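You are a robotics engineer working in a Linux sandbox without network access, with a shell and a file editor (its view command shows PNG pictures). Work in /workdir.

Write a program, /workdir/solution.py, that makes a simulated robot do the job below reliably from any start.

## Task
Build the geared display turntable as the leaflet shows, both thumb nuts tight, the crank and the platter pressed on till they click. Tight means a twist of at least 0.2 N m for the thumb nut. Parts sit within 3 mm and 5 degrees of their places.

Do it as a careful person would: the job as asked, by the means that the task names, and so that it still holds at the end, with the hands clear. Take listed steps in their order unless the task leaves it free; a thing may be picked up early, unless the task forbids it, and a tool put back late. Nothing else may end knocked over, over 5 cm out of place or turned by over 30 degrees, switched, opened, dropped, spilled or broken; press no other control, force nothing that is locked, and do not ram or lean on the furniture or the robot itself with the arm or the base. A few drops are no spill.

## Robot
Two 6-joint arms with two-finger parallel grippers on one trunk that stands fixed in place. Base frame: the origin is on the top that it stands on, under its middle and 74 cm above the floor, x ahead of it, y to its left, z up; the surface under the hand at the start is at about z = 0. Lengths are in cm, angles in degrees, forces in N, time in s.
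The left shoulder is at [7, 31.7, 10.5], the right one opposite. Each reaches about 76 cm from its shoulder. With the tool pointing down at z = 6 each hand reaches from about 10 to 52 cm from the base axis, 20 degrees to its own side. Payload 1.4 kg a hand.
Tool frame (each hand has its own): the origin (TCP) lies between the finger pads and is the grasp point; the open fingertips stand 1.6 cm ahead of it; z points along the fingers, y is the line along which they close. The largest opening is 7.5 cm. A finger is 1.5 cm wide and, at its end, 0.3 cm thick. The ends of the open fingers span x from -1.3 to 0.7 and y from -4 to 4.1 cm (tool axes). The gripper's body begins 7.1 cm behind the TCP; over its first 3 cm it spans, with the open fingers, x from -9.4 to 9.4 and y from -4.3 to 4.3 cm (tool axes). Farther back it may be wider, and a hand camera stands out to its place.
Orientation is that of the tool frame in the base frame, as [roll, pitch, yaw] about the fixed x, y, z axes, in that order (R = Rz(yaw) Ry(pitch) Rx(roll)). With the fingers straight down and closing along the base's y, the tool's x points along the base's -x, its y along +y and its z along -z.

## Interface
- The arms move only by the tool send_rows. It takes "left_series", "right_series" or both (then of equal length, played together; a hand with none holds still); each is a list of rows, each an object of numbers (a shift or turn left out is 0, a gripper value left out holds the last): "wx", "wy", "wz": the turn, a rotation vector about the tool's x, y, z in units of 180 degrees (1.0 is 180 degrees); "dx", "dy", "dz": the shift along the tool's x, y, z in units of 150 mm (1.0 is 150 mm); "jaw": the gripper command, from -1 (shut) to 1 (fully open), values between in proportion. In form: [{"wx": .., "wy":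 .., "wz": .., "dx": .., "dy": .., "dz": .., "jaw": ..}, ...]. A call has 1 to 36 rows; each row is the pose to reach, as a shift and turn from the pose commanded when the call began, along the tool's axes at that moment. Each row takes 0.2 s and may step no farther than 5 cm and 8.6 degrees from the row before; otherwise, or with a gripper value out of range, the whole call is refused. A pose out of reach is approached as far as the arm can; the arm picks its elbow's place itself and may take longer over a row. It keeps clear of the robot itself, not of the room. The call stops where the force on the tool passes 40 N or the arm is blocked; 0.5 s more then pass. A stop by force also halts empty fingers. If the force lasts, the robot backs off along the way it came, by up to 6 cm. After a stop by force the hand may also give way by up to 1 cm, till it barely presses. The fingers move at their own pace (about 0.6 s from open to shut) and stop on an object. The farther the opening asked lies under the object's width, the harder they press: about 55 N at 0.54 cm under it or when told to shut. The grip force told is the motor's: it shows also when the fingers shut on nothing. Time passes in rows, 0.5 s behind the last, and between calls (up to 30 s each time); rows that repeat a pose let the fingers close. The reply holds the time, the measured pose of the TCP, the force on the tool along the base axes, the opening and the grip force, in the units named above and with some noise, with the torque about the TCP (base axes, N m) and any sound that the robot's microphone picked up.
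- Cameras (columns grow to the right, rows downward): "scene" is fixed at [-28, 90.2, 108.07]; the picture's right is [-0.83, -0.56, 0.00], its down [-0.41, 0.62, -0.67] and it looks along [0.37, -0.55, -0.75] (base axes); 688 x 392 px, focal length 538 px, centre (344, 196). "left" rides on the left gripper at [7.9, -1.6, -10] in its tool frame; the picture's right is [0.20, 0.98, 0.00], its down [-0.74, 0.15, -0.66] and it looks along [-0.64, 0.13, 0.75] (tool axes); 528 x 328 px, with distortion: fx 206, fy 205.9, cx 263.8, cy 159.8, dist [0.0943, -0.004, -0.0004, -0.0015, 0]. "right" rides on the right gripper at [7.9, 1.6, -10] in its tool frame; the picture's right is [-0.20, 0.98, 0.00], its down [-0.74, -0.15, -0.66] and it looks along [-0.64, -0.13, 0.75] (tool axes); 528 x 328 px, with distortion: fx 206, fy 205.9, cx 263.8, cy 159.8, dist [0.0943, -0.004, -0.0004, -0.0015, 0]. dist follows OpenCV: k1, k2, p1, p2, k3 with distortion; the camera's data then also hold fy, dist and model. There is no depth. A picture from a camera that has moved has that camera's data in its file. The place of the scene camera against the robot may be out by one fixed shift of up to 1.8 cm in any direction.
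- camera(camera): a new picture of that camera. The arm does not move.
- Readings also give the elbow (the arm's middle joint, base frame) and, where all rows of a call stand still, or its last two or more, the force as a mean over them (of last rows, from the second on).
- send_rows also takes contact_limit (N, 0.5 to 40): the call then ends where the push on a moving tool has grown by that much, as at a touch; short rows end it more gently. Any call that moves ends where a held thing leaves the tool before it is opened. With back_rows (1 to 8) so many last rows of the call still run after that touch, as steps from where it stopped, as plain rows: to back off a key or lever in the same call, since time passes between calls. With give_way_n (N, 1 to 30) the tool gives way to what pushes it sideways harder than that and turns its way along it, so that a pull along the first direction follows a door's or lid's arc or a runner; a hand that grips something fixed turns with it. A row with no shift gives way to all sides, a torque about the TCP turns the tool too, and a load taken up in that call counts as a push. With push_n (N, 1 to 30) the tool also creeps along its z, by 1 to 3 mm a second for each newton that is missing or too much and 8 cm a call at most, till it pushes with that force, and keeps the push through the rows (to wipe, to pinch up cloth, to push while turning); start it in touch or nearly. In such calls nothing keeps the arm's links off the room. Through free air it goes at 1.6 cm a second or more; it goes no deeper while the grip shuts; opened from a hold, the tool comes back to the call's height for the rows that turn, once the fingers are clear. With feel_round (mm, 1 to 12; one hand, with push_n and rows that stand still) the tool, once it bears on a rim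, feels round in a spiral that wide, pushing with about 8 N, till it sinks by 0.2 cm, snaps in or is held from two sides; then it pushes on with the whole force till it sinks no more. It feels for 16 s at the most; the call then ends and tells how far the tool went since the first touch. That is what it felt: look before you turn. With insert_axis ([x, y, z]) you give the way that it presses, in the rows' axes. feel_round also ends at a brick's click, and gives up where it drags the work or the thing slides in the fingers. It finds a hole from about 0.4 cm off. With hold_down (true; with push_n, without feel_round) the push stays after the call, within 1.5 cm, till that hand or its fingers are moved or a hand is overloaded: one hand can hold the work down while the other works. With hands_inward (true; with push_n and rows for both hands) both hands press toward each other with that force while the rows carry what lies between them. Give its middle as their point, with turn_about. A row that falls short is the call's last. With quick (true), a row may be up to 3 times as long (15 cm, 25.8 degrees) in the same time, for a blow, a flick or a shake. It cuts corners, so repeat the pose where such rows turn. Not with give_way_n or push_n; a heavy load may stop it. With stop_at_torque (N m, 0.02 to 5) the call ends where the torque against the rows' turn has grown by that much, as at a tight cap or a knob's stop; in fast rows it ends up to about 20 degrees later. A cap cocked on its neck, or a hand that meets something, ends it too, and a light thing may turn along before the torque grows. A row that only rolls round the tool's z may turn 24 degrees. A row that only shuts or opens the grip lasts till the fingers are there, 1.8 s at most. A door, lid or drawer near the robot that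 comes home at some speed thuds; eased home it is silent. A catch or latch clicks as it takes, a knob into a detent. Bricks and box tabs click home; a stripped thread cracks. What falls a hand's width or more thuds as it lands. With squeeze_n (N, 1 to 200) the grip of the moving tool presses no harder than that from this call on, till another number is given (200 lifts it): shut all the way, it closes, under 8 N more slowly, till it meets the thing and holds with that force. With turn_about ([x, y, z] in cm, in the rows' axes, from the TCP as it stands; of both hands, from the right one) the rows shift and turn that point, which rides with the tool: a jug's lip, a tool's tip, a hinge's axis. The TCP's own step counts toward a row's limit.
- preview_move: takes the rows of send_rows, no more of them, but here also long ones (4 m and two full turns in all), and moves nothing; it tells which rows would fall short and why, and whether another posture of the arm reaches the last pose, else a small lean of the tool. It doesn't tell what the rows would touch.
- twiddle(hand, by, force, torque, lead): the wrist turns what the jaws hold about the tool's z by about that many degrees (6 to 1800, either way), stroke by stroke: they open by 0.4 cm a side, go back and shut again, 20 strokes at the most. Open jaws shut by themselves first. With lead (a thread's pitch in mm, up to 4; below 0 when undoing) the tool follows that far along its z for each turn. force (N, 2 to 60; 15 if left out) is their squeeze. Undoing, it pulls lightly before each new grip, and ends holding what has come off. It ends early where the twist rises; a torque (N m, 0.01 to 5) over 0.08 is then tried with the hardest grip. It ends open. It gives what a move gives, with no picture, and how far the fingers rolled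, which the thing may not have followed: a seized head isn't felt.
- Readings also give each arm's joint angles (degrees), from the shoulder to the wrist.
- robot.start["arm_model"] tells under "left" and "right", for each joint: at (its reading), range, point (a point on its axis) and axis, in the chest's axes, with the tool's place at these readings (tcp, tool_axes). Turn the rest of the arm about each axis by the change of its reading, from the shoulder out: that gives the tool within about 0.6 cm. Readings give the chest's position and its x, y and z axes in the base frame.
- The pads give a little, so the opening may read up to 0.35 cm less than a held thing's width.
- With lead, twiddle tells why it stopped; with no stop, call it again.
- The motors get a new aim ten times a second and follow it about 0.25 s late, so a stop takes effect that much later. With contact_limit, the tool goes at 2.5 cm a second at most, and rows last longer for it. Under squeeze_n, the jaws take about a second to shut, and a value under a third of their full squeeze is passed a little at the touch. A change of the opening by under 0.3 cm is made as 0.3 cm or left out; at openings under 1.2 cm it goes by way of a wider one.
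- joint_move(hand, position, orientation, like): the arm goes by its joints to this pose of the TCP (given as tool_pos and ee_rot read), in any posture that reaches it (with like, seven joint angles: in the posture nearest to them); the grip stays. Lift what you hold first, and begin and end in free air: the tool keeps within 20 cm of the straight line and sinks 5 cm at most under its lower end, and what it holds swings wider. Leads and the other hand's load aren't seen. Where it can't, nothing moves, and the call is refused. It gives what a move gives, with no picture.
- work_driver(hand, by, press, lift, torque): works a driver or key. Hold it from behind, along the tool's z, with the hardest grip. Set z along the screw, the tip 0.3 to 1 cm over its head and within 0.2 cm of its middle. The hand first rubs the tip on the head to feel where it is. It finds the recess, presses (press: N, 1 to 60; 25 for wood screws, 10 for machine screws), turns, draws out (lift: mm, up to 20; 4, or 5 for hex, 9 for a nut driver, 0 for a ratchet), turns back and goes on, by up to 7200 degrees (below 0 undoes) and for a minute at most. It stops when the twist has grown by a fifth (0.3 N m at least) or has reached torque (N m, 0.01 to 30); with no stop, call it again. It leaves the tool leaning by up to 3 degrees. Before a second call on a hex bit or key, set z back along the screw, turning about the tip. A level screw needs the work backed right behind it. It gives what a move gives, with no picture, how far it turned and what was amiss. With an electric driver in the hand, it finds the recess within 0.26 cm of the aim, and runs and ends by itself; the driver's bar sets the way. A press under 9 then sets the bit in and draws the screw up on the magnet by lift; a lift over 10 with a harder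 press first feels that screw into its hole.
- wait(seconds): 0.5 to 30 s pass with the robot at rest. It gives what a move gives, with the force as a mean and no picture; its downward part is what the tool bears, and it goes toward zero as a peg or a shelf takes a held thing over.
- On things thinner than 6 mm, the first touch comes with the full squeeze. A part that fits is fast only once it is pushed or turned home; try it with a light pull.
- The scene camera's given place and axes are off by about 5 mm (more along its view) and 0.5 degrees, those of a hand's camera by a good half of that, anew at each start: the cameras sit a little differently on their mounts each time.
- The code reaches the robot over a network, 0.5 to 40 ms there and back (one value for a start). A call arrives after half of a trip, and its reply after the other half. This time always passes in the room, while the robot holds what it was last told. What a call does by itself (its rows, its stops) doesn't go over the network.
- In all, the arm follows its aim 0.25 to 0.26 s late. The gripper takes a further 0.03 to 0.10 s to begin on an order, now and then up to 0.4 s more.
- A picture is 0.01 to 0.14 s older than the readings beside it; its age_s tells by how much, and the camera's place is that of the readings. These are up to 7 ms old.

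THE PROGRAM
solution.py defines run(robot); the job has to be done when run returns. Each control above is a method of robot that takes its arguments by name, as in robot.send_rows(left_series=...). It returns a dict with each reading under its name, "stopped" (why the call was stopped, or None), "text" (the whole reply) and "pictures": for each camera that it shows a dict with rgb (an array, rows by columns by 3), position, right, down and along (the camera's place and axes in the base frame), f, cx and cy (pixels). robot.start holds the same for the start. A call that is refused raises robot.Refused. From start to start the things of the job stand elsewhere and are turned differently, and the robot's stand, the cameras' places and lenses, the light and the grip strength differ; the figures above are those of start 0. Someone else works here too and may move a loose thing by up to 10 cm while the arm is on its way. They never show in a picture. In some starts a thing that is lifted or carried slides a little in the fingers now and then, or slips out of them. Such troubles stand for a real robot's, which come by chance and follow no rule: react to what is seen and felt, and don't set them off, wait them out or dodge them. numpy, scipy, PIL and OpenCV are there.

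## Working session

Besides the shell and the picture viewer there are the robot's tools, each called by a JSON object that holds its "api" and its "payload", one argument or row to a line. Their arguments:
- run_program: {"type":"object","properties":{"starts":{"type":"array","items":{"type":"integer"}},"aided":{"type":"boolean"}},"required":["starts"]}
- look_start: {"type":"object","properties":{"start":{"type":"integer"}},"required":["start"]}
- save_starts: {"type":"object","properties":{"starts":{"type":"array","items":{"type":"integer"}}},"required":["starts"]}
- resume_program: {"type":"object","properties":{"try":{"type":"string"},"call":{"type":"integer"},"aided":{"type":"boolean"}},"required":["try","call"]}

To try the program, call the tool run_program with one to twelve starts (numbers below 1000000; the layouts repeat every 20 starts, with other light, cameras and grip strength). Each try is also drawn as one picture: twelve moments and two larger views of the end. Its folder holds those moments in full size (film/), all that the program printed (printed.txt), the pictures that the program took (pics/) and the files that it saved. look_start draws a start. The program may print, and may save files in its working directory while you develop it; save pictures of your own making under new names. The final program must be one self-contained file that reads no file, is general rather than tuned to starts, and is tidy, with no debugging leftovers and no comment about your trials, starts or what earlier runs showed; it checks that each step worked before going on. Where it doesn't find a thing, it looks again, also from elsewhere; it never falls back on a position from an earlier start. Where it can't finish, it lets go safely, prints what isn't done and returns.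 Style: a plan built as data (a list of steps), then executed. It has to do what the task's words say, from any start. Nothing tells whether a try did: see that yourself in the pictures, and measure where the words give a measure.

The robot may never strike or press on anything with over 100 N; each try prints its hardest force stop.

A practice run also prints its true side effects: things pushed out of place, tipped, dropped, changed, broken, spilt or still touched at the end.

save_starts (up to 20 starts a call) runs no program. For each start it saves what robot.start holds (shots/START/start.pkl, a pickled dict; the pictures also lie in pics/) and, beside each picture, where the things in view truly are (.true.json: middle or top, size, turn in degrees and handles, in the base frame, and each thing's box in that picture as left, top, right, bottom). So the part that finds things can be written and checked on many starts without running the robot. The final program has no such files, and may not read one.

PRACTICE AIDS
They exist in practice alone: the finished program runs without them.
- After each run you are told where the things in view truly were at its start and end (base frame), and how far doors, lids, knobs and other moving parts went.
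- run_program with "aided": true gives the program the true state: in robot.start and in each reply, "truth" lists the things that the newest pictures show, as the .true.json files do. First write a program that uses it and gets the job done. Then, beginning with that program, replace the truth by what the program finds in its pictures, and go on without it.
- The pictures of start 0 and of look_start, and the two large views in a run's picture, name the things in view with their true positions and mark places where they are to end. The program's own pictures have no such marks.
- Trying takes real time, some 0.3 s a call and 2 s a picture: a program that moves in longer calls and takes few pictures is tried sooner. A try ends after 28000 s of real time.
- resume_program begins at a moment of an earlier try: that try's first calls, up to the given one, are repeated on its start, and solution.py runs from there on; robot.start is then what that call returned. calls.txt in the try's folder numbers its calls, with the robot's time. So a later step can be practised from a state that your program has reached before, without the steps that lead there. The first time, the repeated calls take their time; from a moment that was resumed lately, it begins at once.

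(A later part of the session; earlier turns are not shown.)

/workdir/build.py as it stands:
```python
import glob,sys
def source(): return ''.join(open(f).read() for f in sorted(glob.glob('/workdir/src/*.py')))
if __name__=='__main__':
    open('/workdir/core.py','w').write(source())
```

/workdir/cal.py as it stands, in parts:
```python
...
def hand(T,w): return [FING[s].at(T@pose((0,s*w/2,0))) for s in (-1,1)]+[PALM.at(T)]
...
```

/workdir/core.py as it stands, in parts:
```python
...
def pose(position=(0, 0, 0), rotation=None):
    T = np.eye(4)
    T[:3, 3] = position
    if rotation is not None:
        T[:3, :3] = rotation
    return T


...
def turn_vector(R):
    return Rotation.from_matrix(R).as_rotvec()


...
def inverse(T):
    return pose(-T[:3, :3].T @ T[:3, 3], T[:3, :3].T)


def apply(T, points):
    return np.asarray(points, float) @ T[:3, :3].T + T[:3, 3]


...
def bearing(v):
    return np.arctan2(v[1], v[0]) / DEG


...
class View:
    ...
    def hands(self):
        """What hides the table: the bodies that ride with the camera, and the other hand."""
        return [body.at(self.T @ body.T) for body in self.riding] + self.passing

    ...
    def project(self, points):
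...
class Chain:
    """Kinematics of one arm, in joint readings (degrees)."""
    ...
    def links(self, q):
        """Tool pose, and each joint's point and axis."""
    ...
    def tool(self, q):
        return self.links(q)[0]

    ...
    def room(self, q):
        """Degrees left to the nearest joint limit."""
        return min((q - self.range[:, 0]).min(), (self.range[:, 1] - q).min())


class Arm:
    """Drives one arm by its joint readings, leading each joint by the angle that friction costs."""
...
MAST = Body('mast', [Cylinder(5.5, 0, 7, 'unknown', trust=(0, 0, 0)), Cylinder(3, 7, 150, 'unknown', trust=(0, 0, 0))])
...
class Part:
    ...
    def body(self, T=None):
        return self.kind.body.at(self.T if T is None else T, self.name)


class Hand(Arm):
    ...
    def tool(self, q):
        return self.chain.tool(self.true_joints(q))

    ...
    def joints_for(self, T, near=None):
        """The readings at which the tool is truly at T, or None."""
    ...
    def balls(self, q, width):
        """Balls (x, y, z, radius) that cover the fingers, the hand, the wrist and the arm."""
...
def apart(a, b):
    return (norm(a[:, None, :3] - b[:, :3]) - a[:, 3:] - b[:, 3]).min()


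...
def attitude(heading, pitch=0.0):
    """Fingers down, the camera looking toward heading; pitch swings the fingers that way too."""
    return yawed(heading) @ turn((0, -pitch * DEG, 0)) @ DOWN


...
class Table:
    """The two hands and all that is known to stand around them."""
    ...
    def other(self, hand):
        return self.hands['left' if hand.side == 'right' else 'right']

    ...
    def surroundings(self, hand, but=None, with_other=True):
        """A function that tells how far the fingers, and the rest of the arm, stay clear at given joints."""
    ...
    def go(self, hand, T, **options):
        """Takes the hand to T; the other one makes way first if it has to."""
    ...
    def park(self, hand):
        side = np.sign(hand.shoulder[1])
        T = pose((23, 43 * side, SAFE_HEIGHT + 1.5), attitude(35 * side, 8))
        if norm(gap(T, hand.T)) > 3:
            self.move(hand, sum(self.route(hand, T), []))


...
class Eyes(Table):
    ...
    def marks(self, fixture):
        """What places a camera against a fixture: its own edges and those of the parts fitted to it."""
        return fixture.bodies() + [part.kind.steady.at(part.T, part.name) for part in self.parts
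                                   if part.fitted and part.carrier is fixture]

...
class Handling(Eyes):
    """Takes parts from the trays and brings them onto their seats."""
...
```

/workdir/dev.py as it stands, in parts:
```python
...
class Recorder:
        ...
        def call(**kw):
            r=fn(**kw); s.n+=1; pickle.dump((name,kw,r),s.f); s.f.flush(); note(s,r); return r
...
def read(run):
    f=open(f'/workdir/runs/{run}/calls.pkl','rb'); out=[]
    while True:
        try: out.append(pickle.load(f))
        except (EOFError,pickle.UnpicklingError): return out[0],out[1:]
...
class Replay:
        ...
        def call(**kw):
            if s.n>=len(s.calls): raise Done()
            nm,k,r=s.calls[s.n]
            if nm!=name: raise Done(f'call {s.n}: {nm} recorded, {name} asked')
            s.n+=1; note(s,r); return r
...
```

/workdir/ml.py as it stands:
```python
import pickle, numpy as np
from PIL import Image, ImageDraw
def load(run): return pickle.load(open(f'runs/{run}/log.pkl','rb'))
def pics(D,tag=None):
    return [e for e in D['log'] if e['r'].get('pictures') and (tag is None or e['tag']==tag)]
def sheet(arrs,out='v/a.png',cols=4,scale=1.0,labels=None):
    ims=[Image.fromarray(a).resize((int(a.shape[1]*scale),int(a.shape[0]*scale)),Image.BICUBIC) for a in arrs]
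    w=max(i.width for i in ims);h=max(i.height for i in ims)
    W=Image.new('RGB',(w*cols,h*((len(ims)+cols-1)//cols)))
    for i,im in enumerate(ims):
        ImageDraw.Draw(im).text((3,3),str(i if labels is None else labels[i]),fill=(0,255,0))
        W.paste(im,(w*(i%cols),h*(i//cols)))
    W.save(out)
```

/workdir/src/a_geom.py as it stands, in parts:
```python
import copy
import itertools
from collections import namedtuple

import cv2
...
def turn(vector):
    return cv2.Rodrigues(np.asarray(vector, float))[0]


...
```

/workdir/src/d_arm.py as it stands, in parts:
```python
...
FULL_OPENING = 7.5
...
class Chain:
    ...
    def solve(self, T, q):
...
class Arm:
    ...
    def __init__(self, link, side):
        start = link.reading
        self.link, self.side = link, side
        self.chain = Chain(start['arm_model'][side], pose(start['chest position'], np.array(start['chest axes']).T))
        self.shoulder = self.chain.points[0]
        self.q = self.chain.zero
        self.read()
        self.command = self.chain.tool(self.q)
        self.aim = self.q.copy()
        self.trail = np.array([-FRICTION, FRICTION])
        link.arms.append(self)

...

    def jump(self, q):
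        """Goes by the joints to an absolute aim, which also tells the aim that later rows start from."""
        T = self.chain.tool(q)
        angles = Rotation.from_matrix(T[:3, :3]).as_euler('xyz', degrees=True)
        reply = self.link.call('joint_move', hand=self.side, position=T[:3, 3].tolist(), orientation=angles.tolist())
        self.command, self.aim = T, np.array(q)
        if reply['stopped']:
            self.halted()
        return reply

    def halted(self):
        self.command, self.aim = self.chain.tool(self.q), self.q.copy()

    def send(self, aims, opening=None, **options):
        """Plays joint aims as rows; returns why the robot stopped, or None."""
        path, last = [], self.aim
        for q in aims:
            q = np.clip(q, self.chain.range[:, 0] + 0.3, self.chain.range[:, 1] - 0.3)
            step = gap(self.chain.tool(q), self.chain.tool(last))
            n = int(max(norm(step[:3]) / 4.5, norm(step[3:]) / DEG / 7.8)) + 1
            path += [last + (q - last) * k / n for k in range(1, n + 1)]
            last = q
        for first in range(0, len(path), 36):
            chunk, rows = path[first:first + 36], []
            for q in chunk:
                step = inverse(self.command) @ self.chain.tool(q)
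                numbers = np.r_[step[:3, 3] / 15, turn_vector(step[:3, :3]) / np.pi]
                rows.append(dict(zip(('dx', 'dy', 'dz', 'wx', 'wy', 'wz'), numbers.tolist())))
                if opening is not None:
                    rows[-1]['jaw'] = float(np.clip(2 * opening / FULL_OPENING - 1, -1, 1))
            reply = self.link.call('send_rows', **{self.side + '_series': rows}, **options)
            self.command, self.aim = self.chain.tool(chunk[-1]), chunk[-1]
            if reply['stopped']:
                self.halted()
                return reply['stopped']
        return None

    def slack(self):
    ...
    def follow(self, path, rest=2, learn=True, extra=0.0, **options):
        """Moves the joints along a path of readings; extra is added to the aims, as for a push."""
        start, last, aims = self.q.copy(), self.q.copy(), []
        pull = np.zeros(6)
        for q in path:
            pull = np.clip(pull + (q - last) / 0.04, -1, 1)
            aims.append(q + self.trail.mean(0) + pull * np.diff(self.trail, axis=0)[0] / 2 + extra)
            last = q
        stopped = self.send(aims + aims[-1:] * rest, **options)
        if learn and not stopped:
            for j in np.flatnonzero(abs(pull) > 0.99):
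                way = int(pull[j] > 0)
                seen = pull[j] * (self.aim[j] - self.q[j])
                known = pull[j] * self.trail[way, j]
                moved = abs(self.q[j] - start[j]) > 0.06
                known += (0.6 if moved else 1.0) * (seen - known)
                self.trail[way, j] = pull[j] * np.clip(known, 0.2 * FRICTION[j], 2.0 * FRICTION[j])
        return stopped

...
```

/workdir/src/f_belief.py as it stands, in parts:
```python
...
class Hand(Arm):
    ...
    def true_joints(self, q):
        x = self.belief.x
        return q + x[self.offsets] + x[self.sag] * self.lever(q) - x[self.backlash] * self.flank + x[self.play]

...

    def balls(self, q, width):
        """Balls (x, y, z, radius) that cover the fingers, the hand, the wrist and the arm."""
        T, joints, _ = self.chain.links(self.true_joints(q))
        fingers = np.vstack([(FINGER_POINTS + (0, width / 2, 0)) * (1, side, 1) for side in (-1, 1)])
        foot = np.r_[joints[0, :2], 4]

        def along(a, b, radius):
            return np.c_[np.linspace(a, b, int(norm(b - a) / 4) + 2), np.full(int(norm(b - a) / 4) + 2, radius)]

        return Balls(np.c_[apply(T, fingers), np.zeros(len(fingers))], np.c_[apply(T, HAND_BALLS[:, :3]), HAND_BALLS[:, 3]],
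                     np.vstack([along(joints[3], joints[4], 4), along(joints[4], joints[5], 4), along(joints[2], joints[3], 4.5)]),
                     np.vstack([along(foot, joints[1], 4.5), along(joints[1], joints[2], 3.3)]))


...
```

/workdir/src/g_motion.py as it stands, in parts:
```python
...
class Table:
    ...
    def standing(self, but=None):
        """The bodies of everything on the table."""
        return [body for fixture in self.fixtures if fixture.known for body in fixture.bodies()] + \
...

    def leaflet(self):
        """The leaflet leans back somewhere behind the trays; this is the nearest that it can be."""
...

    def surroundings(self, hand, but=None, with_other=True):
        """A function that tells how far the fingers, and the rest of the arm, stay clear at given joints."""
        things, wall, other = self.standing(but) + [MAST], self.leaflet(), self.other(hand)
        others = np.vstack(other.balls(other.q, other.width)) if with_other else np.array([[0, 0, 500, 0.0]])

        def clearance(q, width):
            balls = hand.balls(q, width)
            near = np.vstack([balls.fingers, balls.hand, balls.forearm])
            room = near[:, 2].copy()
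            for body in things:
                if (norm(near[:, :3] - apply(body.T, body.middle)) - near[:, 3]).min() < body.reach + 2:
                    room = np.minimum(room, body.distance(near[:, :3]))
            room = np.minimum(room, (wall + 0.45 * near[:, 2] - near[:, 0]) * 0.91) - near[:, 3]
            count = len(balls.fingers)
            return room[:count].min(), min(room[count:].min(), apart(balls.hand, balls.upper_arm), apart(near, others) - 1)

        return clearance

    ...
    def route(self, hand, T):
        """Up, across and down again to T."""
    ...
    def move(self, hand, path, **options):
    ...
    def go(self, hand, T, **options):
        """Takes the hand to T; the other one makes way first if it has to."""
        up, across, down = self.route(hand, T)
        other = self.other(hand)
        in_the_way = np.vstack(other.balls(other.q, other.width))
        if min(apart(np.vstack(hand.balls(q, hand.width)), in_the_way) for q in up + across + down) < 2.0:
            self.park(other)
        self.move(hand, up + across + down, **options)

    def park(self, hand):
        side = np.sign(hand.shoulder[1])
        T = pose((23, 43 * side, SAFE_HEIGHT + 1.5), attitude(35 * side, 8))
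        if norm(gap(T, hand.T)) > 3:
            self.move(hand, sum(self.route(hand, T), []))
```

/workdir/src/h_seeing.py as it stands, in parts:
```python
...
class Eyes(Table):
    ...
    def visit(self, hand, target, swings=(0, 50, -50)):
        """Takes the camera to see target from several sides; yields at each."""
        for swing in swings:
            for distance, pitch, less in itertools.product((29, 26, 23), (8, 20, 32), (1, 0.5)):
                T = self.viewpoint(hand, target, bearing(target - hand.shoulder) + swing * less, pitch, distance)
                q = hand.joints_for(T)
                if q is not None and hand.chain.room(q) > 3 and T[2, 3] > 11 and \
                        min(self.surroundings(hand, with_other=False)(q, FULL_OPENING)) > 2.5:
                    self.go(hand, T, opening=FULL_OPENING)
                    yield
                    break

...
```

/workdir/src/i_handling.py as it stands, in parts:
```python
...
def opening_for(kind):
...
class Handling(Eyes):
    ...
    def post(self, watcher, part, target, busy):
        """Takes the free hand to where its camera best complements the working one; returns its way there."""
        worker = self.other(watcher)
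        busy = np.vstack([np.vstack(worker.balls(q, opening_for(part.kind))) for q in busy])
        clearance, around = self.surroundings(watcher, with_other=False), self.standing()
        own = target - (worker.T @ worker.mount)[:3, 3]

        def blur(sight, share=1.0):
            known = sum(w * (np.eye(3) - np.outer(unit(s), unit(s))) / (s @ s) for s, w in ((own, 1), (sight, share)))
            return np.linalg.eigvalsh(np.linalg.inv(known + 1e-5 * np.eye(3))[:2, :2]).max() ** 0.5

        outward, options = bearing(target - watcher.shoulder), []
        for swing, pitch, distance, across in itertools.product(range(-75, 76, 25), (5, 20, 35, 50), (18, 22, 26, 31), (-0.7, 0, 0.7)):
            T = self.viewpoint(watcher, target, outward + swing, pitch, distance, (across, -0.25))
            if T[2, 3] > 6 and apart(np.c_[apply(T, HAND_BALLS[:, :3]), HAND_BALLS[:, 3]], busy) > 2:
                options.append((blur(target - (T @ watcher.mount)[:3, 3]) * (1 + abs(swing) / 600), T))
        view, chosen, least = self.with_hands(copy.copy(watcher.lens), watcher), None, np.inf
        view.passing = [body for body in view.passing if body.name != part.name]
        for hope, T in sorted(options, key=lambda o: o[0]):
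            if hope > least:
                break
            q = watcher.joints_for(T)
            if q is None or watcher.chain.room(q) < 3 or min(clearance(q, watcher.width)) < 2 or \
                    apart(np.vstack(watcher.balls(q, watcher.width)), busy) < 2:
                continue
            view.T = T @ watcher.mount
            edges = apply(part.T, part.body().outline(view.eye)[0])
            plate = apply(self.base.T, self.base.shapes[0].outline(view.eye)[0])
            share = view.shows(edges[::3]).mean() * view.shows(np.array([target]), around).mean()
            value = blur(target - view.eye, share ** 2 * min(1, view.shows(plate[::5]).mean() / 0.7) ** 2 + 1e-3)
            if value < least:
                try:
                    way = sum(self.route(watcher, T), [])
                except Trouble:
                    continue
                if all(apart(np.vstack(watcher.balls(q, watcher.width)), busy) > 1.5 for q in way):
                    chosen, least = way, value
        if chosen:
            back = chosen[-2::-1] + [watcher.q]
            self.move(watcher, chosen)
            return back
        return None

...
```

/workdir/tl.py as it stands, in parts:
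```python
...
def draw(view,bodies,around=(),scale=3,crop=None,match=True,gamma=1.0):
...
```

```bash
cd /workdir; sed -n 64,72p runs/012_start27/calls.txt | cut -c1-200; ls runs/012_start27/film; python - <<'E'
import dev
from ml import *
s,c=dev.read('012_start27')
print(c[68][2]['text'][:900])
P=[list(c[n-1][2]['pictures'].values())[0]['rgb'] for n in (65,67,68,76,77)]
P.append(np.array(Image.open(sorted(__import__('glob').glob('runs/012_start27/film/*'))[8]).convert('RGB')))
sheet(P,cols=3)
E
```

```text
64 188.0 s send_rows
65 188.1 s camera
66 195.3 s send_rows
67 195.3 s camera
68 195.5 s camera
69 197.0 s send_rows
70 198.2 s send_rows
71 198.9 s send_rows
72 200.1 s send_rows
00_0s.png
01_21s.png
02_38s.png
03_59s.png
04_91s.png
05_111s.png
06_129s.png
07_162s.png
08_195s.png
09_230s.png
10_257s.png
11_291s.png
clock: 197.0
left_tool_pos: [21.32, -1.22, 9.02]
left_ee_rot: [-177.5, 9.5, 118.2]
left_force: [1.1, -0.5, 0.8]
left_ft_torque: [0.06, 0.03, 0.03]
left_grip_width: 0.47
left_grasp_force: 51.1
left_joint angles: [62.7, 17.6, 0.0, 91.2, 61.6, 87.7, 0.8]
left_elbow: [10.6, 21.11, 35.7]
left hand out of reach, approached as far as the arm can: row 1 (row 1: the arm would meet the other arm; short by 0.5 cm and 1.0 degrees)
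right_tool_pos: [31.07, -18.02, 14.04]
right_ee_rot: [179.3, 35.3, -126.8]
right_force: [1.7, 0.0, 2.3]
right_ft_torque: [-0.02, 0.03, -0.01]
right_grip_width: 7.49
right_grasp_force: 0.0
right_joint angles: [18.1, -18.0, 0.0, 119.5, 48.7, 70.0, -30.0]
right_elbow: [0.21, -31.91, 35.6]
left joints allow a turn about the tool's z of: [120.0, -120.0]
chest position: [0.01, -0.01, 10.5]
chest axes: [[1.0, 0.0, 0.0], [0.0, 1.0, 0.0], [0.0, 0.0, 1.0]]
```

View /workdir/v/a.png

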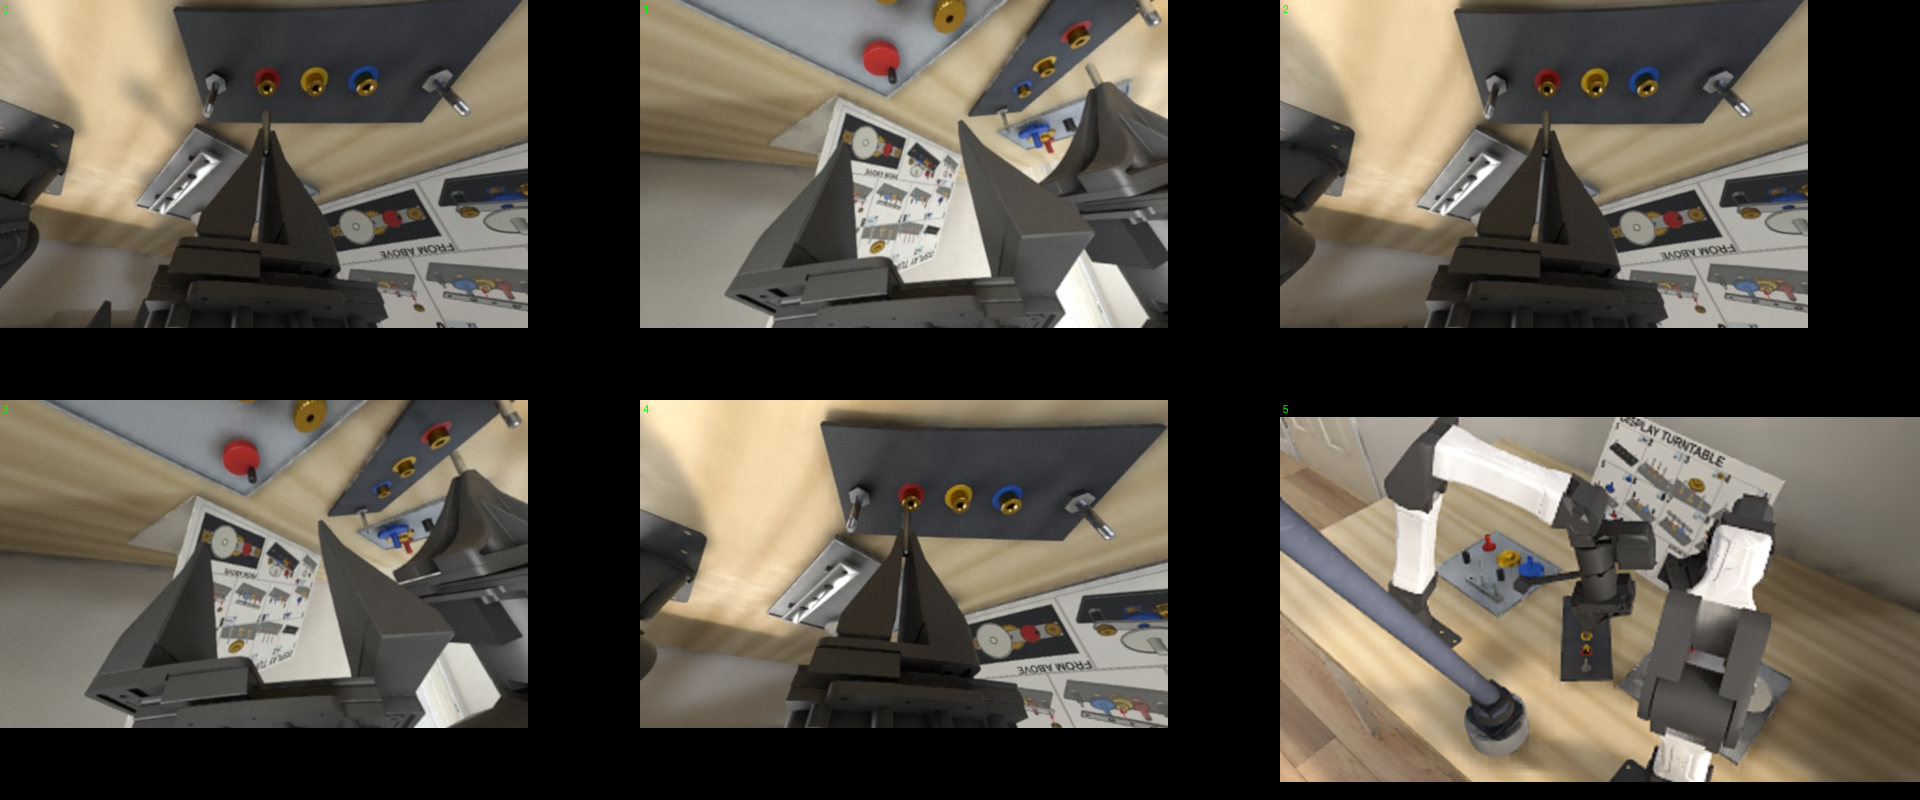

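```bash
cd /workdir; python - <<'E'
import dev
s,c=dev.read('012_start27')
for n,(nm,kw,r) in enumerate(c,1):
    for l in r.get('text','').split('\n'):
        if 'reach' in l: print(n,l[:200], r['stopped'])
print([k for k in c[68][2]])
E
cp solution.py exp_axles.py
cat > solution.py <<'E'
import sys,time,re; sys.path.insert(0,'/workdir')
from core import *
import dev,pickle
def run(robot):
    W=Handling(robot); rnd=np.random.default_rng(int(abs(robot.start['left_joint angles'][0])*10)); D=[]
    for h in W.hands.values(): W.park(h)
    for k in range(10):
        a=W.hands['left' if k%2 else 'right']; b=W.other(a)
        W.park(b)
        while True:
            P=np.array([rnd.uniform(16,32),rnd.uniform(-12,12),rnd.uniform(13,15)])
            T=pose(P,attitude(bearing(P-a.shoulder)+rnd.uniform(-70,70),rnd.uniform(0,25))); q=a.joints_for(T)
            if q is not None and a.chain.room(q)>3 and W.surroundings(a)(q,7.5)[1]>3: break
        W.go(a,T,opening=rnd.choice([0.6,3,7.5]))
        n=0
        for _ in range(200):
            Q=P+np.r_[rnd.normal(size=2)*7,rnd.uniform(-4,4)]
            U=pose(Q,attitude(bearing(Q-b.shoulder)+rnd.uniform(-70,70),rnd.uniform(0,50))); q=b.joints_for(U)
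            if q is None or b.chain.room(q)<3: continue
            path=np.linspace(b.aim,q,8)[3:].tolist(); 
            A=np.vstack(a.balls(a.q,a.width))
            fine=np.linspace(b.aim,q,120); d=np.array([apart(np.vstack(b.balls(x,b.width)),A) for x in fine[::4]])
            if d.min()>-2: continue
            i0=max(1,(np.argmax(d<11)-1)*4); path=fine[i0:][::2][:36]
            rows=[]
            for x in path:
                step=inverse(b.command)@b.chain.tool(x); rows.append(dict(zip(('dx','dy','dz','wx','wy','wz'),np.r_[step[:3,3]/15,turn_vector(step[:3,:3])/np.pi].tolist())))
            try: r=robot.preview_move(**{b.side+'_series':rows})
            except robot.Refused as e: print('refused',e); continue
            if not D: print(r['text'][:700])
            D.append((a.side,a.aim.copy(),a.width,path,r['text'])); n+=1
            if n>=16: break
    pickle.dump((robot.start['arm_model'],D),open('D.pkl','wb')); print(len(D))
E
```

```text
66 right hand out of reach, approached as far as the arm can: row 20 (row 20: the arm would meet the other arm; short by 1.3 cm and 4.0 degrees) None
69 left hand out of reach, approached as far as the arm can: row 1 (row 1: the arm would meet the other arm; short by 0.5 cm and 1.0 degrees) None
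71 left hand out of reach, approached as far as the arm can: row 1 (row 1: the arm would meet the other arm; short by 0.6 cm and 3.0 degrees) None
140 right hand out of reach, approached as far as the arm can: row 25 (row 25: joint 4 at its end (1 is at the shoulder); short by 0.8 cm and 3.0 degrees) None
['stopped', 'text', 'clock', 'left_tool_pos', 'left_ee_rot', 'left_force', 'left_ft_torque', 'left_grip_width', 'left_grasp_force', 'left_joint angles', 'left_elbow', 'left hand out of reach, approached as far as the arm can', 'right_tool_pos', 'right_ee_rot', 'right_force', 'right_ft_torque', 'right_grip_width', 'right_grasp_force', 'right_joint angles', 'right_elbow', "left joints allow a turn about the tool's z of", 'chest position', 'chest axes', 'truth', 'pictures']
```

{"api": "run_program", "payload": {
  "starts": [32]
}}

```text
start 32: the program ran to its end; ended at 153 s after 183 calls; force stops 0; side effects: none; picture: runs/013_start32/film.png
truly, at the start (base frame, cm): turntable base middle [22.9, -2.1, 2.8], turned 0.0 degrees; axle middle [22.4, 21.5, 3.0], turned -91.0 degrees; small gear middle [32.9, 35.5, 2.4], turned -91.0 degrees; double gear middle [32.8, 28.8, 1.4], turned -91.0 degrees; tall gear middle [32.9, 19.4, 3.1], turned -79.0 degrees; spacer middle [27.5, 32.2, 1.8], turned -91.0 degrees; spacer middle [23.4, 34.7, 1.8], turned 86.0 degrees; bridge middle [22.1, -21.8, 1.7], turned -95.0 degrees; thumb nut middle [27.1, -14.4, 1.2], turned -30.0 degrees; thumb nut middle [33.7, -20.2, 1.2], turned 81.0 degrees; hand crank middle [35.3, -16.0, 1.9], turned -95.0 degrees; platter middle [30.7, -29.6, 2.3], turned 52.0 degrees; gear tray middle [28.8, 28.3, 1.0], turned -91.0 degrees; platter tray middle [29.2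, -22.5, 0.7], turned -95.0 degrees; turntable leaflet middle [56.6, 12.2, 13.3], turned -90.0 degrees
truly, at the end (base frame, cm): turntable base middle [22.9, -2.1, 2.8], turned 0.0 degrees; axle middle [22.4, 21.5, 3.0], turned -91.0 degrees; small gear middle [32.9, 35.5, 2.4], turned -91.0 degrees; double gear middle [32.8, 28.8, 1.4], turned -91.0 degrees; tall gear middle [32.9, 19.4, 3.1], turned -79.0 degrees; spacer middle [27.5, 32.2, 1.8], turned -91.0 degrees; spacer middle [23.4, 34.7, 1.8], turned 86.0 degrees; bridge middle [22.1, -21.8, 1.7], turned -95.0 degrees; platter middle [30.7, -29.6, 2.3], turned 52.0 degrees; platter tray middle [29.2, -22.5, 0.7], turned -95.0 degrees; turntable leaflet middle [56.6, 12.2, 13.3], turned -90.0 degrees; gear tray middle [28.8, 28.3, 1.0], turned -91.0 degrees
left hand would fall short: row 13, 14, 15, 16, 17, 18, 19, 20, 21, 22, 23, 24, 25, 26, 27, 28, 29, 30, 31, 32 (row 13: the arm would meet the other arm; short by 0.9 cm and 1.0 degrees; no clear posture reaches the last pose from here; it does with the tool turned by [3.0, -13.0, 7.0] degrees about the base axes)
160
```

```bash
cd /workdir; cat > t17.py <<'E'
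from tl import *
import re
am,D=pickle.load(open('runs/013_start32/D.pkl','rb'))
import dev
W=Table(dev.Replay('012_start27')); W.belief.x[:]=0
for s,h in W.hands.items(): h.chain=Chain(am[s],pose((0,0,10.5)))
E=[]
for side,qa,w,path,text in D:
    m=re.search(r'\(row (\d+): the arm would meet the other arm',text)
    if not m: print('other',text[:100]); continue
    k=int(m.group(1))-1
    a=W.hands[side]; b=W.other(a)
    if k==0: continue
    E.append((a,qa,w,b,path[k-1],path[k]))
def parts(h,q,w): return h.balls(q,w)
out=[]
for a,qa,w,b,q0,q1 in E:
    A,B=parts(a,qa,w),parts(b,q1,7.5)
    M=np.array([[apart(x,y) for y in B] for x in A]); out.append((M.min(),*np.unravel_index(M.argmin(),M.shape)))
out=np.array(out); print(len(out),np.percentile(out[:,0],[0,5,25,50,75,95,100]))
for i in range(4):
    for j in range(4):
        k=(out[:,1]==i)&(out[:,2]==j)
        if k.any(): print(i,j,k.sum(),np.percentile(out[k,0],[0,50,100]))
# fit capsule model
from scipy.optimize import least_squares
def pts(h,q):
    T,j,_=h.chain.links(q); return T,j
data=[(pts(a,qa),pts(b,q0),pts(b,q1)) for a,qa,w,b,q0,q1 in E]
pickle.dump(data,open('v/guard.pkl','wb'))
T,j=data[0][0]; print(apply(inverse(T),j))
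E
python t17.py
```

```text
other every row is in reach
other every row is in reach
158 [-4.21 -3.43 -2.13 -1.11  0.24  1.73  2.58]
0 0 1 [0.61 0.61 0.61]
0 1 8 [-1.38 -0.49  1.73]
1 0 5 [-2.24 -0.94 -0.8 ]
1 1 95 [-4.05 -1.62  2.07]
1 2 2 [0.62 1.12 1.62]
2 1 14 [-4.21 -1.93  2.58]
2 2 33 [-2.76  0.47  2.12]
[[ 15.6  -29.14  -0.52]
 [ 13.2  -27.23  -3.88]
 [  1.1  -24.69 -27.22]
 [ -7.12  -1.14 -23.42]
 [ -5.94   3.65 -16.63]
 [ -4.39   0.01 -13.1 ]]
```

```bash
cd /workdir; python - <<'E'
p='src/d_arm.py'; s=open(p).read()
s=s.replace("""        self.aim = self.q.copy()
        self.trail""","""        self.aim, self.astray = self.q.copy(), False
        self.trail""")
s=s.replace('''    def jump(self, q):
        """Goes by the joints to an absolute aim, which also tells the aim that later rows start from."""
        T = self.chain.tool(q)
        angles = Rotation.from_matrix(T[:3, :3]).as_euler('xyz', degrees=True)
        reply = self.link.call('joint_move', hand=self.side, position=T[:3, 3].tolist(), orientation=angles.tolist())
        self.command, self.aim = T, np.array(q)
        if reply['stopped']:
            self.halted()
        return reply

    def halted(self):
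        self.command, self.aim = self.chain.tool(self.q), self.q.copy()
''','''    def pin_aim(self):
        """Gives an absolute aim where the arm is, since rows count from an aim that a stop leaves unknown."""
        T = self.chain.tool(self.q)
        angles = Rotation.from_matrix(T[:3, :3]).as_euler('xyz', degrees=True)
        aim = self.q.copy()
        try:
            reply = self.link.call('joint_move', hand=self.side, position=T[:3, 3].tolist(), orientation=angles.tolist())
        except self.link.robot.Refused:
            return
        self.command, self.aim, self.astray = T, aim, bool(reply['stopped'])

    def halted(self, aim=None):
        self.aim = self.q.copy() if aim is None else aim
        self.command, self.astray = self.chain.tool(self.aim), True
''')
s=s.replace("""            reply = self.link.call('send_rows', **{self.side + '_series': rows}, **options)
            self.command, self.aim = self.chain.tool(chunk[-1]), chunk[-1]
            if reply['stopped']:
                self.halted()
                return reply['stopped']
""","""            reply = self.link.call('send_rows', **{self.side + '_series': rows}, **options)
            short = re.search(r'out of reach.*?row (\\d+)', reply['text'])
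            if reply['stopped'] or short:
                self.halted(None if reply['stopped'] else ([self.aim] + chunk)[min(int(short[1]) - 1, len(chunk))])
                return reply['stopped'] or 'out of reach'
            self.command, self.aim = self.chain.tool(chunk[-1]), chunk[-1]
""")
s=s.replace("        if learn and not stopped:","        if learn and not stopped and not self.astray:")
open(p,'w').write(s)
p='src/a_geom.py'; s=open(p).read()
s=s.replace("import itertools\n","import itertools\nimport re\n")
open(p,'w').write(s)
p='src/f_belief.py'; s=open(p).read()
s=s.replace('''    def balls(self, q, width):
        """Balls (x, y, z, radius) that cover the fingers, the hand, the wrist and the arm."""
        T, joints, _ = self.chain.links(self.true_joints(q))
''','''    def shell(self, *postures):
        """The whole arm in these postures: as it truly is, and as the robot's own guard takes it to be."""
        return [np.vstack([np.vstack([b.fingers[::5] + (0, 0, 0, 0.4), *b[1:]])
                           for b in (self.balls(q, FULL_OPENING, told) for q in postures)]) for told in (False, True)]

    def keeps_off(self, q, shell):
        """The room, beyond what is needed, between this arm and the other's shell."""
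        return min(apart(own, other) - need for own, other, need in zip(self.shell(q), shell, (1.5, 3.2)))

    def balls(self, q, width, told=False):
        """Balls (x, y, z, radius) that cover the fingers, the hand, the wrist and the arm."""
        T, joints, _ = self.chain.links(q if told else self.true_joints(q))
''')
open(p,'w').write(s)
p='src/g_motion.py'; s=open(p).read()
s=s.replace("def surroundings(self, hand, but=None, with_other=True):","def surroundings(self, hand, but=None):")
s=s.replace("""        things, wall, other = self.standing(but) + [MAST], self.leaflet(), self.other(hand)
        others = np.vstack(other.balls(other.q, other.width)) if with_other else np.array([[0, 0, 500, 0.0]])
""","""        things, wall = self.standing(but) + [MAST], self.leaflet()
""").replace(", apart(near, others) - 1)",")")
s=s.replace("""        up, across, down = self.route(hand, T)
        other = self.other(hand)
        in_the_way = np.vstack(other.balls(other.q, other.width))
        if min(apart(np.vstack(hand.balls(q, hand.width)), in_the_way) for q in up + across + down) < 2.0:
            self.park(other)
        self.move(hand, up + across + down, **options)
""","""        if hand.astray:
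            self.move(hand, self.route(hand, T)[0])
            hand.pin_aim()
        way, other = sum(self.route(hand, T), []), self.other(hand)
        shell = other.shell(other.q)
        if min(hand.keeps_off(q, shell) for q in way) < 1:
            self.park(other)
        self.move(hand, way, **options)
""")
open(p,'w').write(s)
p='src/h_seeing.py'; s=open(p).read()
s=s.replace(", with_other=False","")
open(p,'w').write(s)
p='src/i_handling.py'; s=open(p).read()
s=s.replace(", with_other=False","")
s=s.replace("busy = np.vstack([np.vstack(worker.balls(q, opening_for(part.kind))) for q in busy])","busy = worker.shell(*busy)")
s=s.replace("HAND_BALLS[:, 3]], busy) > 2:","HAND_BALLS[:, 3]], busy[0]) > 2:")
s=s.replace(""" or \\
                    apart(np.vstack(watcher.balls(q, watcher.width)), busy) < 2:""",""" or watcher.keeps_off(q, busy) < 0.5:""")
s=s.replace("all(apart(np.vstack(watcher.balls(q, watcher.width)), busy) > 1.5 for q in way)","all(watcher.keeps_off(q, busy) > 0 for q in way)")
open(p,'w').write(s)
E
python build.py; cat > t18.py <<'E'
from tl import *
import dev
R=dev.Replay('012_start27'); W=Table(R); L,Rr=W.hands.values()
for n,(nm,kw,r) in enumerate(R.calls,1):
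    W.link.call(nm)
    if n in(66,69,71): print(n,L.keeps_off(L.q,Rr.shell(Rr.q))+3.2)
    if n in (139,140): print(Rr.q)
    if n==139:
        T=Rr.chain.tool(Rr.q); q=Rr.q
    if n==140:
        for k,row in enumerate(kw['right_series'][18:]):
            q=Rr.chain.solve(T@pose(np.array([row['dx'],row['dy'],row['dz']])*15,turn(np.array([row['wx'],row['wy'],row['wz']])*np.pi)),q); print(k+19,q)
E
python t18.py
```

```text
66 4.4397655548456925
69 4.412818020309155
71 4.461612069818774
[ 18.39 -18.31 120.15  48.5   69.82 -30.08]
[-40.66  -8.21  89.63  87.17  90.32   0.92]
19 [-23.67  -9.32  90.42  82.86  86.23  -6.35]
20 [-26.41  -9.01  89.84  84.01  87.18  -4.93]
21 [-28.87  -8.86  89.81  84.68  88.02  -3.69]
22 [-31.33  -8.72  89.78  85.34  88.85  -2.45]
23 [-35.57  -8.17  88.69  87.2   90.29  -0.29]
24 [-39.26  -7.69  87.73  88.81  91.53   1.58]
25 [-42.65  -7.23  86.84  90.28  92.67   3.28]
26 [-42.65  -7.23  86.84  90.28  92.67   3.28]
27 [-42.65  -7.23  86.84  90.28  92.67   3.28]
28 [-42.65  -7.23  86.84  90.28  92.67   3.28]
```

```bash
cd /workdir; sed -i 's/shell, (1.5, 3.2))/shell, (1.5, 4.8))/' src/f_belief.py; sed -i 's/T = pose((23, 43 \* side, SAFE_HEIGHT + 1.5), attitude(35 \* side, 8))/T = pose((25, 43 * side, SAFE_HEIGHT), attitude(33 * side, 12))/' src/g_motion.py; python build.py; cp exp_axles.py solution.py
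```

```text
(no output)
```

{"api": "run_program", "payload": {
  "starts": [27],
  "aided": true
}}

```text
start 27: the program ran to its end; ended at 413 s after 234 calls; force stops 0; side effects: none; picture: runs/014_start27/film.png
truly, at the start (base frame, cm): turntable base middle [25.0, 1.6, 2.8], turned 40.0 degrees; axle middle [21.3, 30.8, 3.0], turned -92.0 degrees; axle middle [21.1, 26.8, 3.0], turned -92.0 degrees; axle middle [21.0, 22.8, 3.0], turned -92.0 degrees; small gear middle [31.6, 36.6, 2.4], turned -92.0 degrees; double gear middle [31.4, 29.9, 1.4], turned -92.0 degrees; tall gear middle [31.2, 22.4, 3.0], turned -92.0 degrees; spacer middle [25.2, 36.9, 1.8], turned -56.0 degrees; spacer middle [25.9, 26.6, 1.8], turned -92.0 degrees; bridge middle [22.3, -22.5, 1.7], turned -90.0 degrees; thumb nut middle [28.1, -14.0, 1.2], turned -90.0 degrees; thumb nut middle [29.5, -19.5, 1.2], turned 37.0 degrees; hand crank middle [35.0, -15.5, 1.9], turned -90.0 degrees; platter middle [31.7, -29.7, 2.3], turned -68.0 degrees; gear tray middle [27.4, 29.6, 1.0], turned -92.0 degrees; platter tray middle [29.5, -22.5, 0.7], turned -90.0 degrees
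truly, at the end (base frame, cm): turntable base middle [25.0, 1.6, 2.8], turned 40.0 degrees; axle middle [21.5, -1.3, 3.1], turned 155.0 degrees; axle middle [24.6, 1.3, 3.1], turned 175.0 degrees; axle middle [27.7, 3.9, 3.1], turned -171.0 degrees; small gear middle [31.6, 36.6, 2.4], turned -92.0 degrees; double gear middle [31.4, 29.9, 1.4], turned -92.0 degrees; tall gear middle [31.2, 22.4, 3.0], turned -92.0 degrees; spacer middle [25.2, 36.9, 1.8], turned -56.0 degrees; spacer middle [25.9, 26.6, 1.8], turned -92.0 degrees; bridge middle [22.3, -22.5, 1.7], turned -90.0 degrees; thumb nut middle [28.1, -14.0, 1.2], turned -90.0 degrees; thumb nut middle [29.5, -19.5, 1.2], turned 37.0 degrees; hand crank middle [35.0, -15.5, 1.9], turned -90.0 degrees; platter middle [31.7, -29.7, 2.3], turned -68.0 degrees; platter tray middle [29.5, -22.5, 0.7], turned -90.0 degrees; gear tray middle [27.4, 29.6, 1.0], turned -92.0 degrees
, 4.14] -8.27
  held 78 2 0.65/55 [-4.38, -0.01, 3.33] 0.69 [0.55, 0.05, 4.14] -8.36
  held 87 2 0.69/58 [-4.39, -0.02, 2.7] 0.57 [0.56, 0.07, 4.14] -8.37
  held 93 2 0.77/61 [-4.53, 0.02, 2.69] 0.16 [0.56, 0.06, 4.14] -8.31
  held 96 2 0.75/63 [-4.5, 0.02, 2.69] 0.18 [0.56, 0.05, 4.13] -8.26
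lined 96
short -0.01 [-0.1, 0.1, 2.0]
  held 99 2 0.72/54 [-4.5, 0.05, 2.18] 0.23 [0.55, 0.05, 4.13] -8.15
short 0.04 [-0.1, -0.3, 0.9]
  held 102 2 0.73/42 [-4.51, -0.03, 1.73] 0.54 [0.55, 0.05, 4.14] -8.12
short -0.22 [0.8, -1.1, 4.0]
  held 105 2 0.72/26 [-4.52, -0.03, 0.99] 0.61 [0.55, 0.05, 4.14] -8.1
short 0.46 [1.4, -1.1, 8.3]
  held 108 2 0.74/27 [-4.52, -0.04, 0.97] 0.63 [0.55, 0.05, 4.14] -8.08
final [-4.52, -0.03, 1.02] 1.15 0.74
124 Grip(pitch=10, taking=np.float64(33.75693336525434), placing=np.float64(-58.19119519776317)) 0.47 [0.48, 0.0, 4.19]
post 1.48 [29.12, -16.19, 9.13] [-0.25, 0.72, -0.65]
  held 129 2 0.69/60 [-0.69, -0.26, 5.18] 1.44 [0.21, -0.06, 4.18] -8.93
  held 138 2 0.66/62 [-0.52, 0.09, 3.44] 0.29 [0.2, -0.07, 4.18] -8.9
  held 147 2 0.64/60 [-0.51, 0.06, 2.51] 0.32 [0.18, -0.07, 4.19] -8.78
  held 155 2 0.69/65 [-0.49, -0.13, 2.68] 0.54 [0.17, -0.07, 4.18] -8.71
  held 163 2 0.71/64 [-0.53, -0.2, 2.88] 0.88 [0.15, -0.07, 4.18] -8.61
  held 171 2 0.69/64 [-0.5, 0.03, 2.58] 0.32 [0.14, -0.07, 4.18] -8.53
lined 171
short 0.1 [-0.5, -0.1, 2.7]
  held 174 2 0.68/60 [-0.55, -0.23, 2.22] 0.85 [0.13, -0.05, 4.19] -8.48
short -0.05 [-1.2, 0.0, 1.8]
  held 177 2 0.60/36 [-0.57, -0.24, 1.66] 1.03 [0.12, -0.04, 4.2] -8.43
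short 0.04 [-0.7, -0.2, 1.5]
  held 180 2 0.61/29 [-0.57, -0.25, 1.2] 0.79 [0.12, -0.04, 4.21] -8.38
short 0.35 [-0.4, -0.7, 7.0]
  held 183 2 0.61/27 [-0.56, -0.26, 1.05] 0.88 [0.11, -0.03, 4.22] -8.34
final [-0.53, -0.22, 1.09] 1.85 0.72
199 Grip(pitch=10, taking=np.float64(19.665353936878308), placing=np.float64(-51.587776527082475)) 0.47 [0.49, -0.0, 4.27]
post 1.63 [19.5, -14.16, 13.3] [-0.38, 0.42, -0.82]
  held 205 2 0.66/51 [3.72, -0.17, 4.97] 1.8 [0.35, 0.06, 4.32] -8.59
  held 211 2 0.67/51 [3.44, -0.03, 3.53] 0.36 [0.34, 0.07, 4.33] -8.46
  held 217 2 0.72/55 [3.53, 0.02, 2.55] 0.12 [0.34, 0.06, 4.34] -8.42
  held 221 2 0.74/56 [3.52, 0.0, 2.56] 0.21 [0.33, 0.06, 4.34] -8.38
lined 221
short 0.12 [-0.6, -0.6, 2.3]
  held 224 2 0.61/47 [3.53, -0.14, 2.21] 0.7 [0.32, 0.06, 4.35] -8.21
short 0.44 [-1.1, 2.0, 4.1]
  held 227 2 0.65/38 [3.55, -0.07, 2.14] 0.51 [0.33, 0.07, 4.35] -8.27
final [3.53, -0.06, 2.09] 1.2 0.56
cpu 76
```

```bash
cd /workdir; cat > t16.py <<'E'
from tl import *
import dev,sys,core,os,io,contextlib
import exp_axles as solution
os.chdir('/tmp')
R=dev.Replay('014_start27'); out=[]
fo=Arm.follow
def follow(s,path,**k):
    q0=s.q.copy(); T0=s.T; r=fo(s,path,**k)
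    if s.side=='left' and 138<R.n<180: print(R.n,len(path),'want',path[-1]-q0,'miss',s.q-path[-1],'lead',s.aim-s.q,file=sys.stderr)
    if R.n in(139,172): print(s.trail,file=sys.stderr)
    return r
Arm.follow=follow
rh=Handling.refit_held
def refit(s,hand,part,views,sure):
    T=rh(s,hand,part,views,sure)
    if R.n in(171,183,221):
        for v in views:
            c=v.project(T[:3,3]).astype(int)
            out.append(draw(v,[part.body(T)]+s.marks(s.base),s.standing(),scale=6,crop=(c[0]-45,c[1]-30,c[0]+45,c[1]+45)))
        print(R.n,[(v.fit.share,v.fit.found) for v in views],file=sys.stderr)
    return T
Handling.refit_held=refit
with contextlib.redirect_stdout(io.StringIO()): solution.main(R)
sheet(out[::2]+out[1::2],cols=3)
E
python t16.py
```

```text
139 2 want [-0.11  0.2   1.68 -2.15 -0.13 -0.09] miss [ 0.01  0.08 -0.02 -0.18 -0.02 -0.16] lead [-0.38  1.1   0.43 -0.64 -0.51 -0.76]
[[-0.38 -0.61 -0.96 -0.71 -0.51 -0.82]
 [ 0.17  1.13  0.43  0.72  0.63  0.58]]
140 1 want [ 0.    0.    0.    0.18  0.   -0.41] miss [-0.04  0.   -0.05 -0.02  0.05 -0.2 ] lead [-0.06  0.26 -0.21  0.74  0.01 -0.62]
141 1 want [0.   0.17 0.   0.   0.   0.7 ] miss [ 0.    0.02  0.02 -0.06  0.07 -0.01] lead [-0.11  1.11 -0.29  0.07 -0.01  0.58]
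142 1 want [ 0.   -0.24  0.    0.14  0.    0.28] miss [-0.03  0.13  0.01  0.17 -0.02 -0.14] lead [-0.08 -0.74 -0.28  0.57  0.08  0.72]
143 1 want [ 0.   -0.14  0.   -0.18  0.    0.24] miss [ 0.06  0.13 -0.02  0.14  0.04  0.14] lead [-0.17 -0.81 -0.25 -0.84  0.02  0.53]
144 1 want [ 0.   -0.11  0.   -0.12  0.   -0.41] miss [-0.04  0.11 -0.02  0.08 -0.05 -0.06] lead [-0.06 -0.92 -0.25 -0.93  0.11 -0.64]
145 1 want [ 0.   -0.22  0.    0.    0.    0.13] miss [ 0.06  0.25 -0.04  0.02  0.09  0.24] lead [-0.16 -1.17 -0.23 -0.17 -0.03  0.34]
148 1 want [ 0.   -0.31  0.    0.    0.   -0.19] miss [ 0.02 -0.07  0.05 -0.02 -0.11  0.11] lead [-0.12 -1.1  -0.31 -0.12  0.17 -0.77]
149 1 want [ 0.    0.    0.    0.    0.   -0.73] miss [-0.11  0.03  0.03 -0.02 -0.01 -0.08] lead [ 0.01 -0.03 -0.3  -0.13  0.06 -0.65]
150 1 want [ 0.    0.14  0.   -0.11  0.    0.83] miss [ 0.03 -0.03 -0.01 -0.17  0.09 -0.12] lead [-0.13  1.14 -0.26 -0.76 -0.04  0.55]
151 1 want [0.   0.   0.   0.19 0.   0.34] miss [-0.04 -0.06 -0.   -0.13 -0.07 -0.16] lead [-0.06  0.06 -0.26  0.76  0.13  0.67]
152 1 want [0.   0.   0.   0.15 0.   0.13] miss [ 0.06  0.02 -0.04 -0.12  0.02  0.  ] lead [-0.16 -0.02 -0.23  0.83  0.04  0.6 ]
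153 1 want [ 0.    0.    0.    0.16  0.   -0.33] miss [-0.08 -0.03  0.01 -0.17 -0.05 -0.25] lead [-0.02  0.03 -0.28  1.    0.1  -0.43]
156 1 want [0.   0.14 0.   0.22 0.   0.25] miss [ 0.01  0.26 -0.01  0.37  0.05  0.06] lead [-0.12  0.87 -0.26  0.63  0.01  0.55]
157 1 want [ 0.   -0.26  0.   -0.36  0.    0.  ] miss [ 0.01  0.28 -0.05  0.24  0.   -0.04] lead [-0.11 -1.4  -0.22 -1.07  0.06  0.06]
158 1 want [ 0.   -0.24  0.   -0.2   0.    0.  ] miss [ 0.03  0.2  -0.    0.13 -0.01  0.02] lead [-0.14 -1.61 -0.26 -1.1   0.07 -0.  ]
159 1 want [ 0.   -0.2   0.   -0.13  0.   -0.25] miss [-0.09  0.12  0.    0.12  0.02  0.16] lead [-0.02 -1.73 -0.27 -1.17  0.04 -0.69]
160 1 want [ 0.   -0.12  0.   -0.11  0.    0.52] miss [-0.03 -0.6  -0.02 -0.42 -0.03 -0.34] lead [-0.07 -1.08 -0.25 -0.75  0.09  0.91]
161 1 want [0.   0.62 0.   0.44 0.   0.43] miss [ 0.04 -0.42  0.02 -0.25 -0.    0.04] lead [-0.15  1.39 -0.28  1.03  0.06  0.74]
164 1 want [ 0.    0.49  0.    0.28  0.   -0.15] miss [ 0.04  0.12  0.02 -0.13  0.1   0.04] lead [-0.15  1.1  -0.29  1.07 -0.04 -0.66]
165 1 want [ 0.   -0.14  0.    0.11  0.    0.09] miss [-0.08  0.04 -0.01  0.08 -0.04  0.08] lead [-0.03 -1.36 -0.26  0.93  0.1   0.68]
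166 1 want [ 0.   -0.18  0.    0.    0.    0.3 ] miss [-0.02 -0.21  0.02 -0.01 -0.    0.09] lead [-0.08 -1.13 -0.29  0.04  0.06  0.62]
167 1 want [0.   0.18 0.   0.   0.   0.  ] miss [ 0.02  0.03 -0.05 -0.01 -0.07 -0.09] lead [-0.12  1.12 -0.22  0.04  0.13  0.09]
168 1 want [ 0.    0.11  0.    0.    0.   -0.31] miss [-0.01  0.09  0.02  0.01 -0.01  0.1 ] lead [-0.09  1.05 -0.29  0.02  0.07 -0.75]
169 1 want [ 0.   -0.15  0.    0.    0.    0.  ] miss [-0.02  0.07  0.   -0.01  0.02  0.09] lead [-0.08 -1.29 -0.27  0.04  0.04 -0.11]
171 [(np.float64(0.6669766575965232), np.float64(339.2243287205684)), (np.float64(0.681329188578946), np.float64(338.5524744862074))]
172 4 want [-0.    0.21  0.88 -1.09 -0.   -0.  ] miss [ 0.02 -0.11 -0.08 -0.36 -0.09  0.01] lead [-0.12  1.19  0.51 -0.55  0.15 -0.04]
[[-0.38 -1.26 -0.96 -0.91 -0.51 -0.71]
 [ 0.17  1.08  0.43  0.96  0.63  0.66]]
175 4 want [-0.    0.22  0.87 -1.09 -0.   -0.  ] miss [ 0.01 -0.12  0.27 -0.31 -0.1   0.01] lead [-0.11  1.2   0.15 -0.6   0.16 -0.03]
178 4 want [-0.    0.25  0.84 -1.09 -0.   -0.  ] miss [ 0.03  0.35 -0.56  0.54  0.01  0.01] lead [-0.13  0.73  0.99 -1.46  0.05 -0.04]
183 [(np.float64(0.6746126792849017), np.float64(342.09609033998635)), (np.float64(0.6719793995165828), np.float64(331.0170528738481))]
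221 [(np.float64(0.7205610760703465), np.float64(396.957097527715)), (np.float64(0.7358065537284025), np.float64(376.29147231251164))]
Traceback (most recent call last):
  File "/workdir/t16.py", line 24, in <module>
    sheet(out[::2]+out[1::2],cols=3)
    ~~~~~^^^^^^^^^^^^^^^^^^^^^^^^^^^
  File "/workdir/ml.py", line 13, in sheet
    W.save(out)
    ~~~~~~^^^^^
FileNotFoundError: [Errno 2] No such file or directory: 'v/a.png'
```

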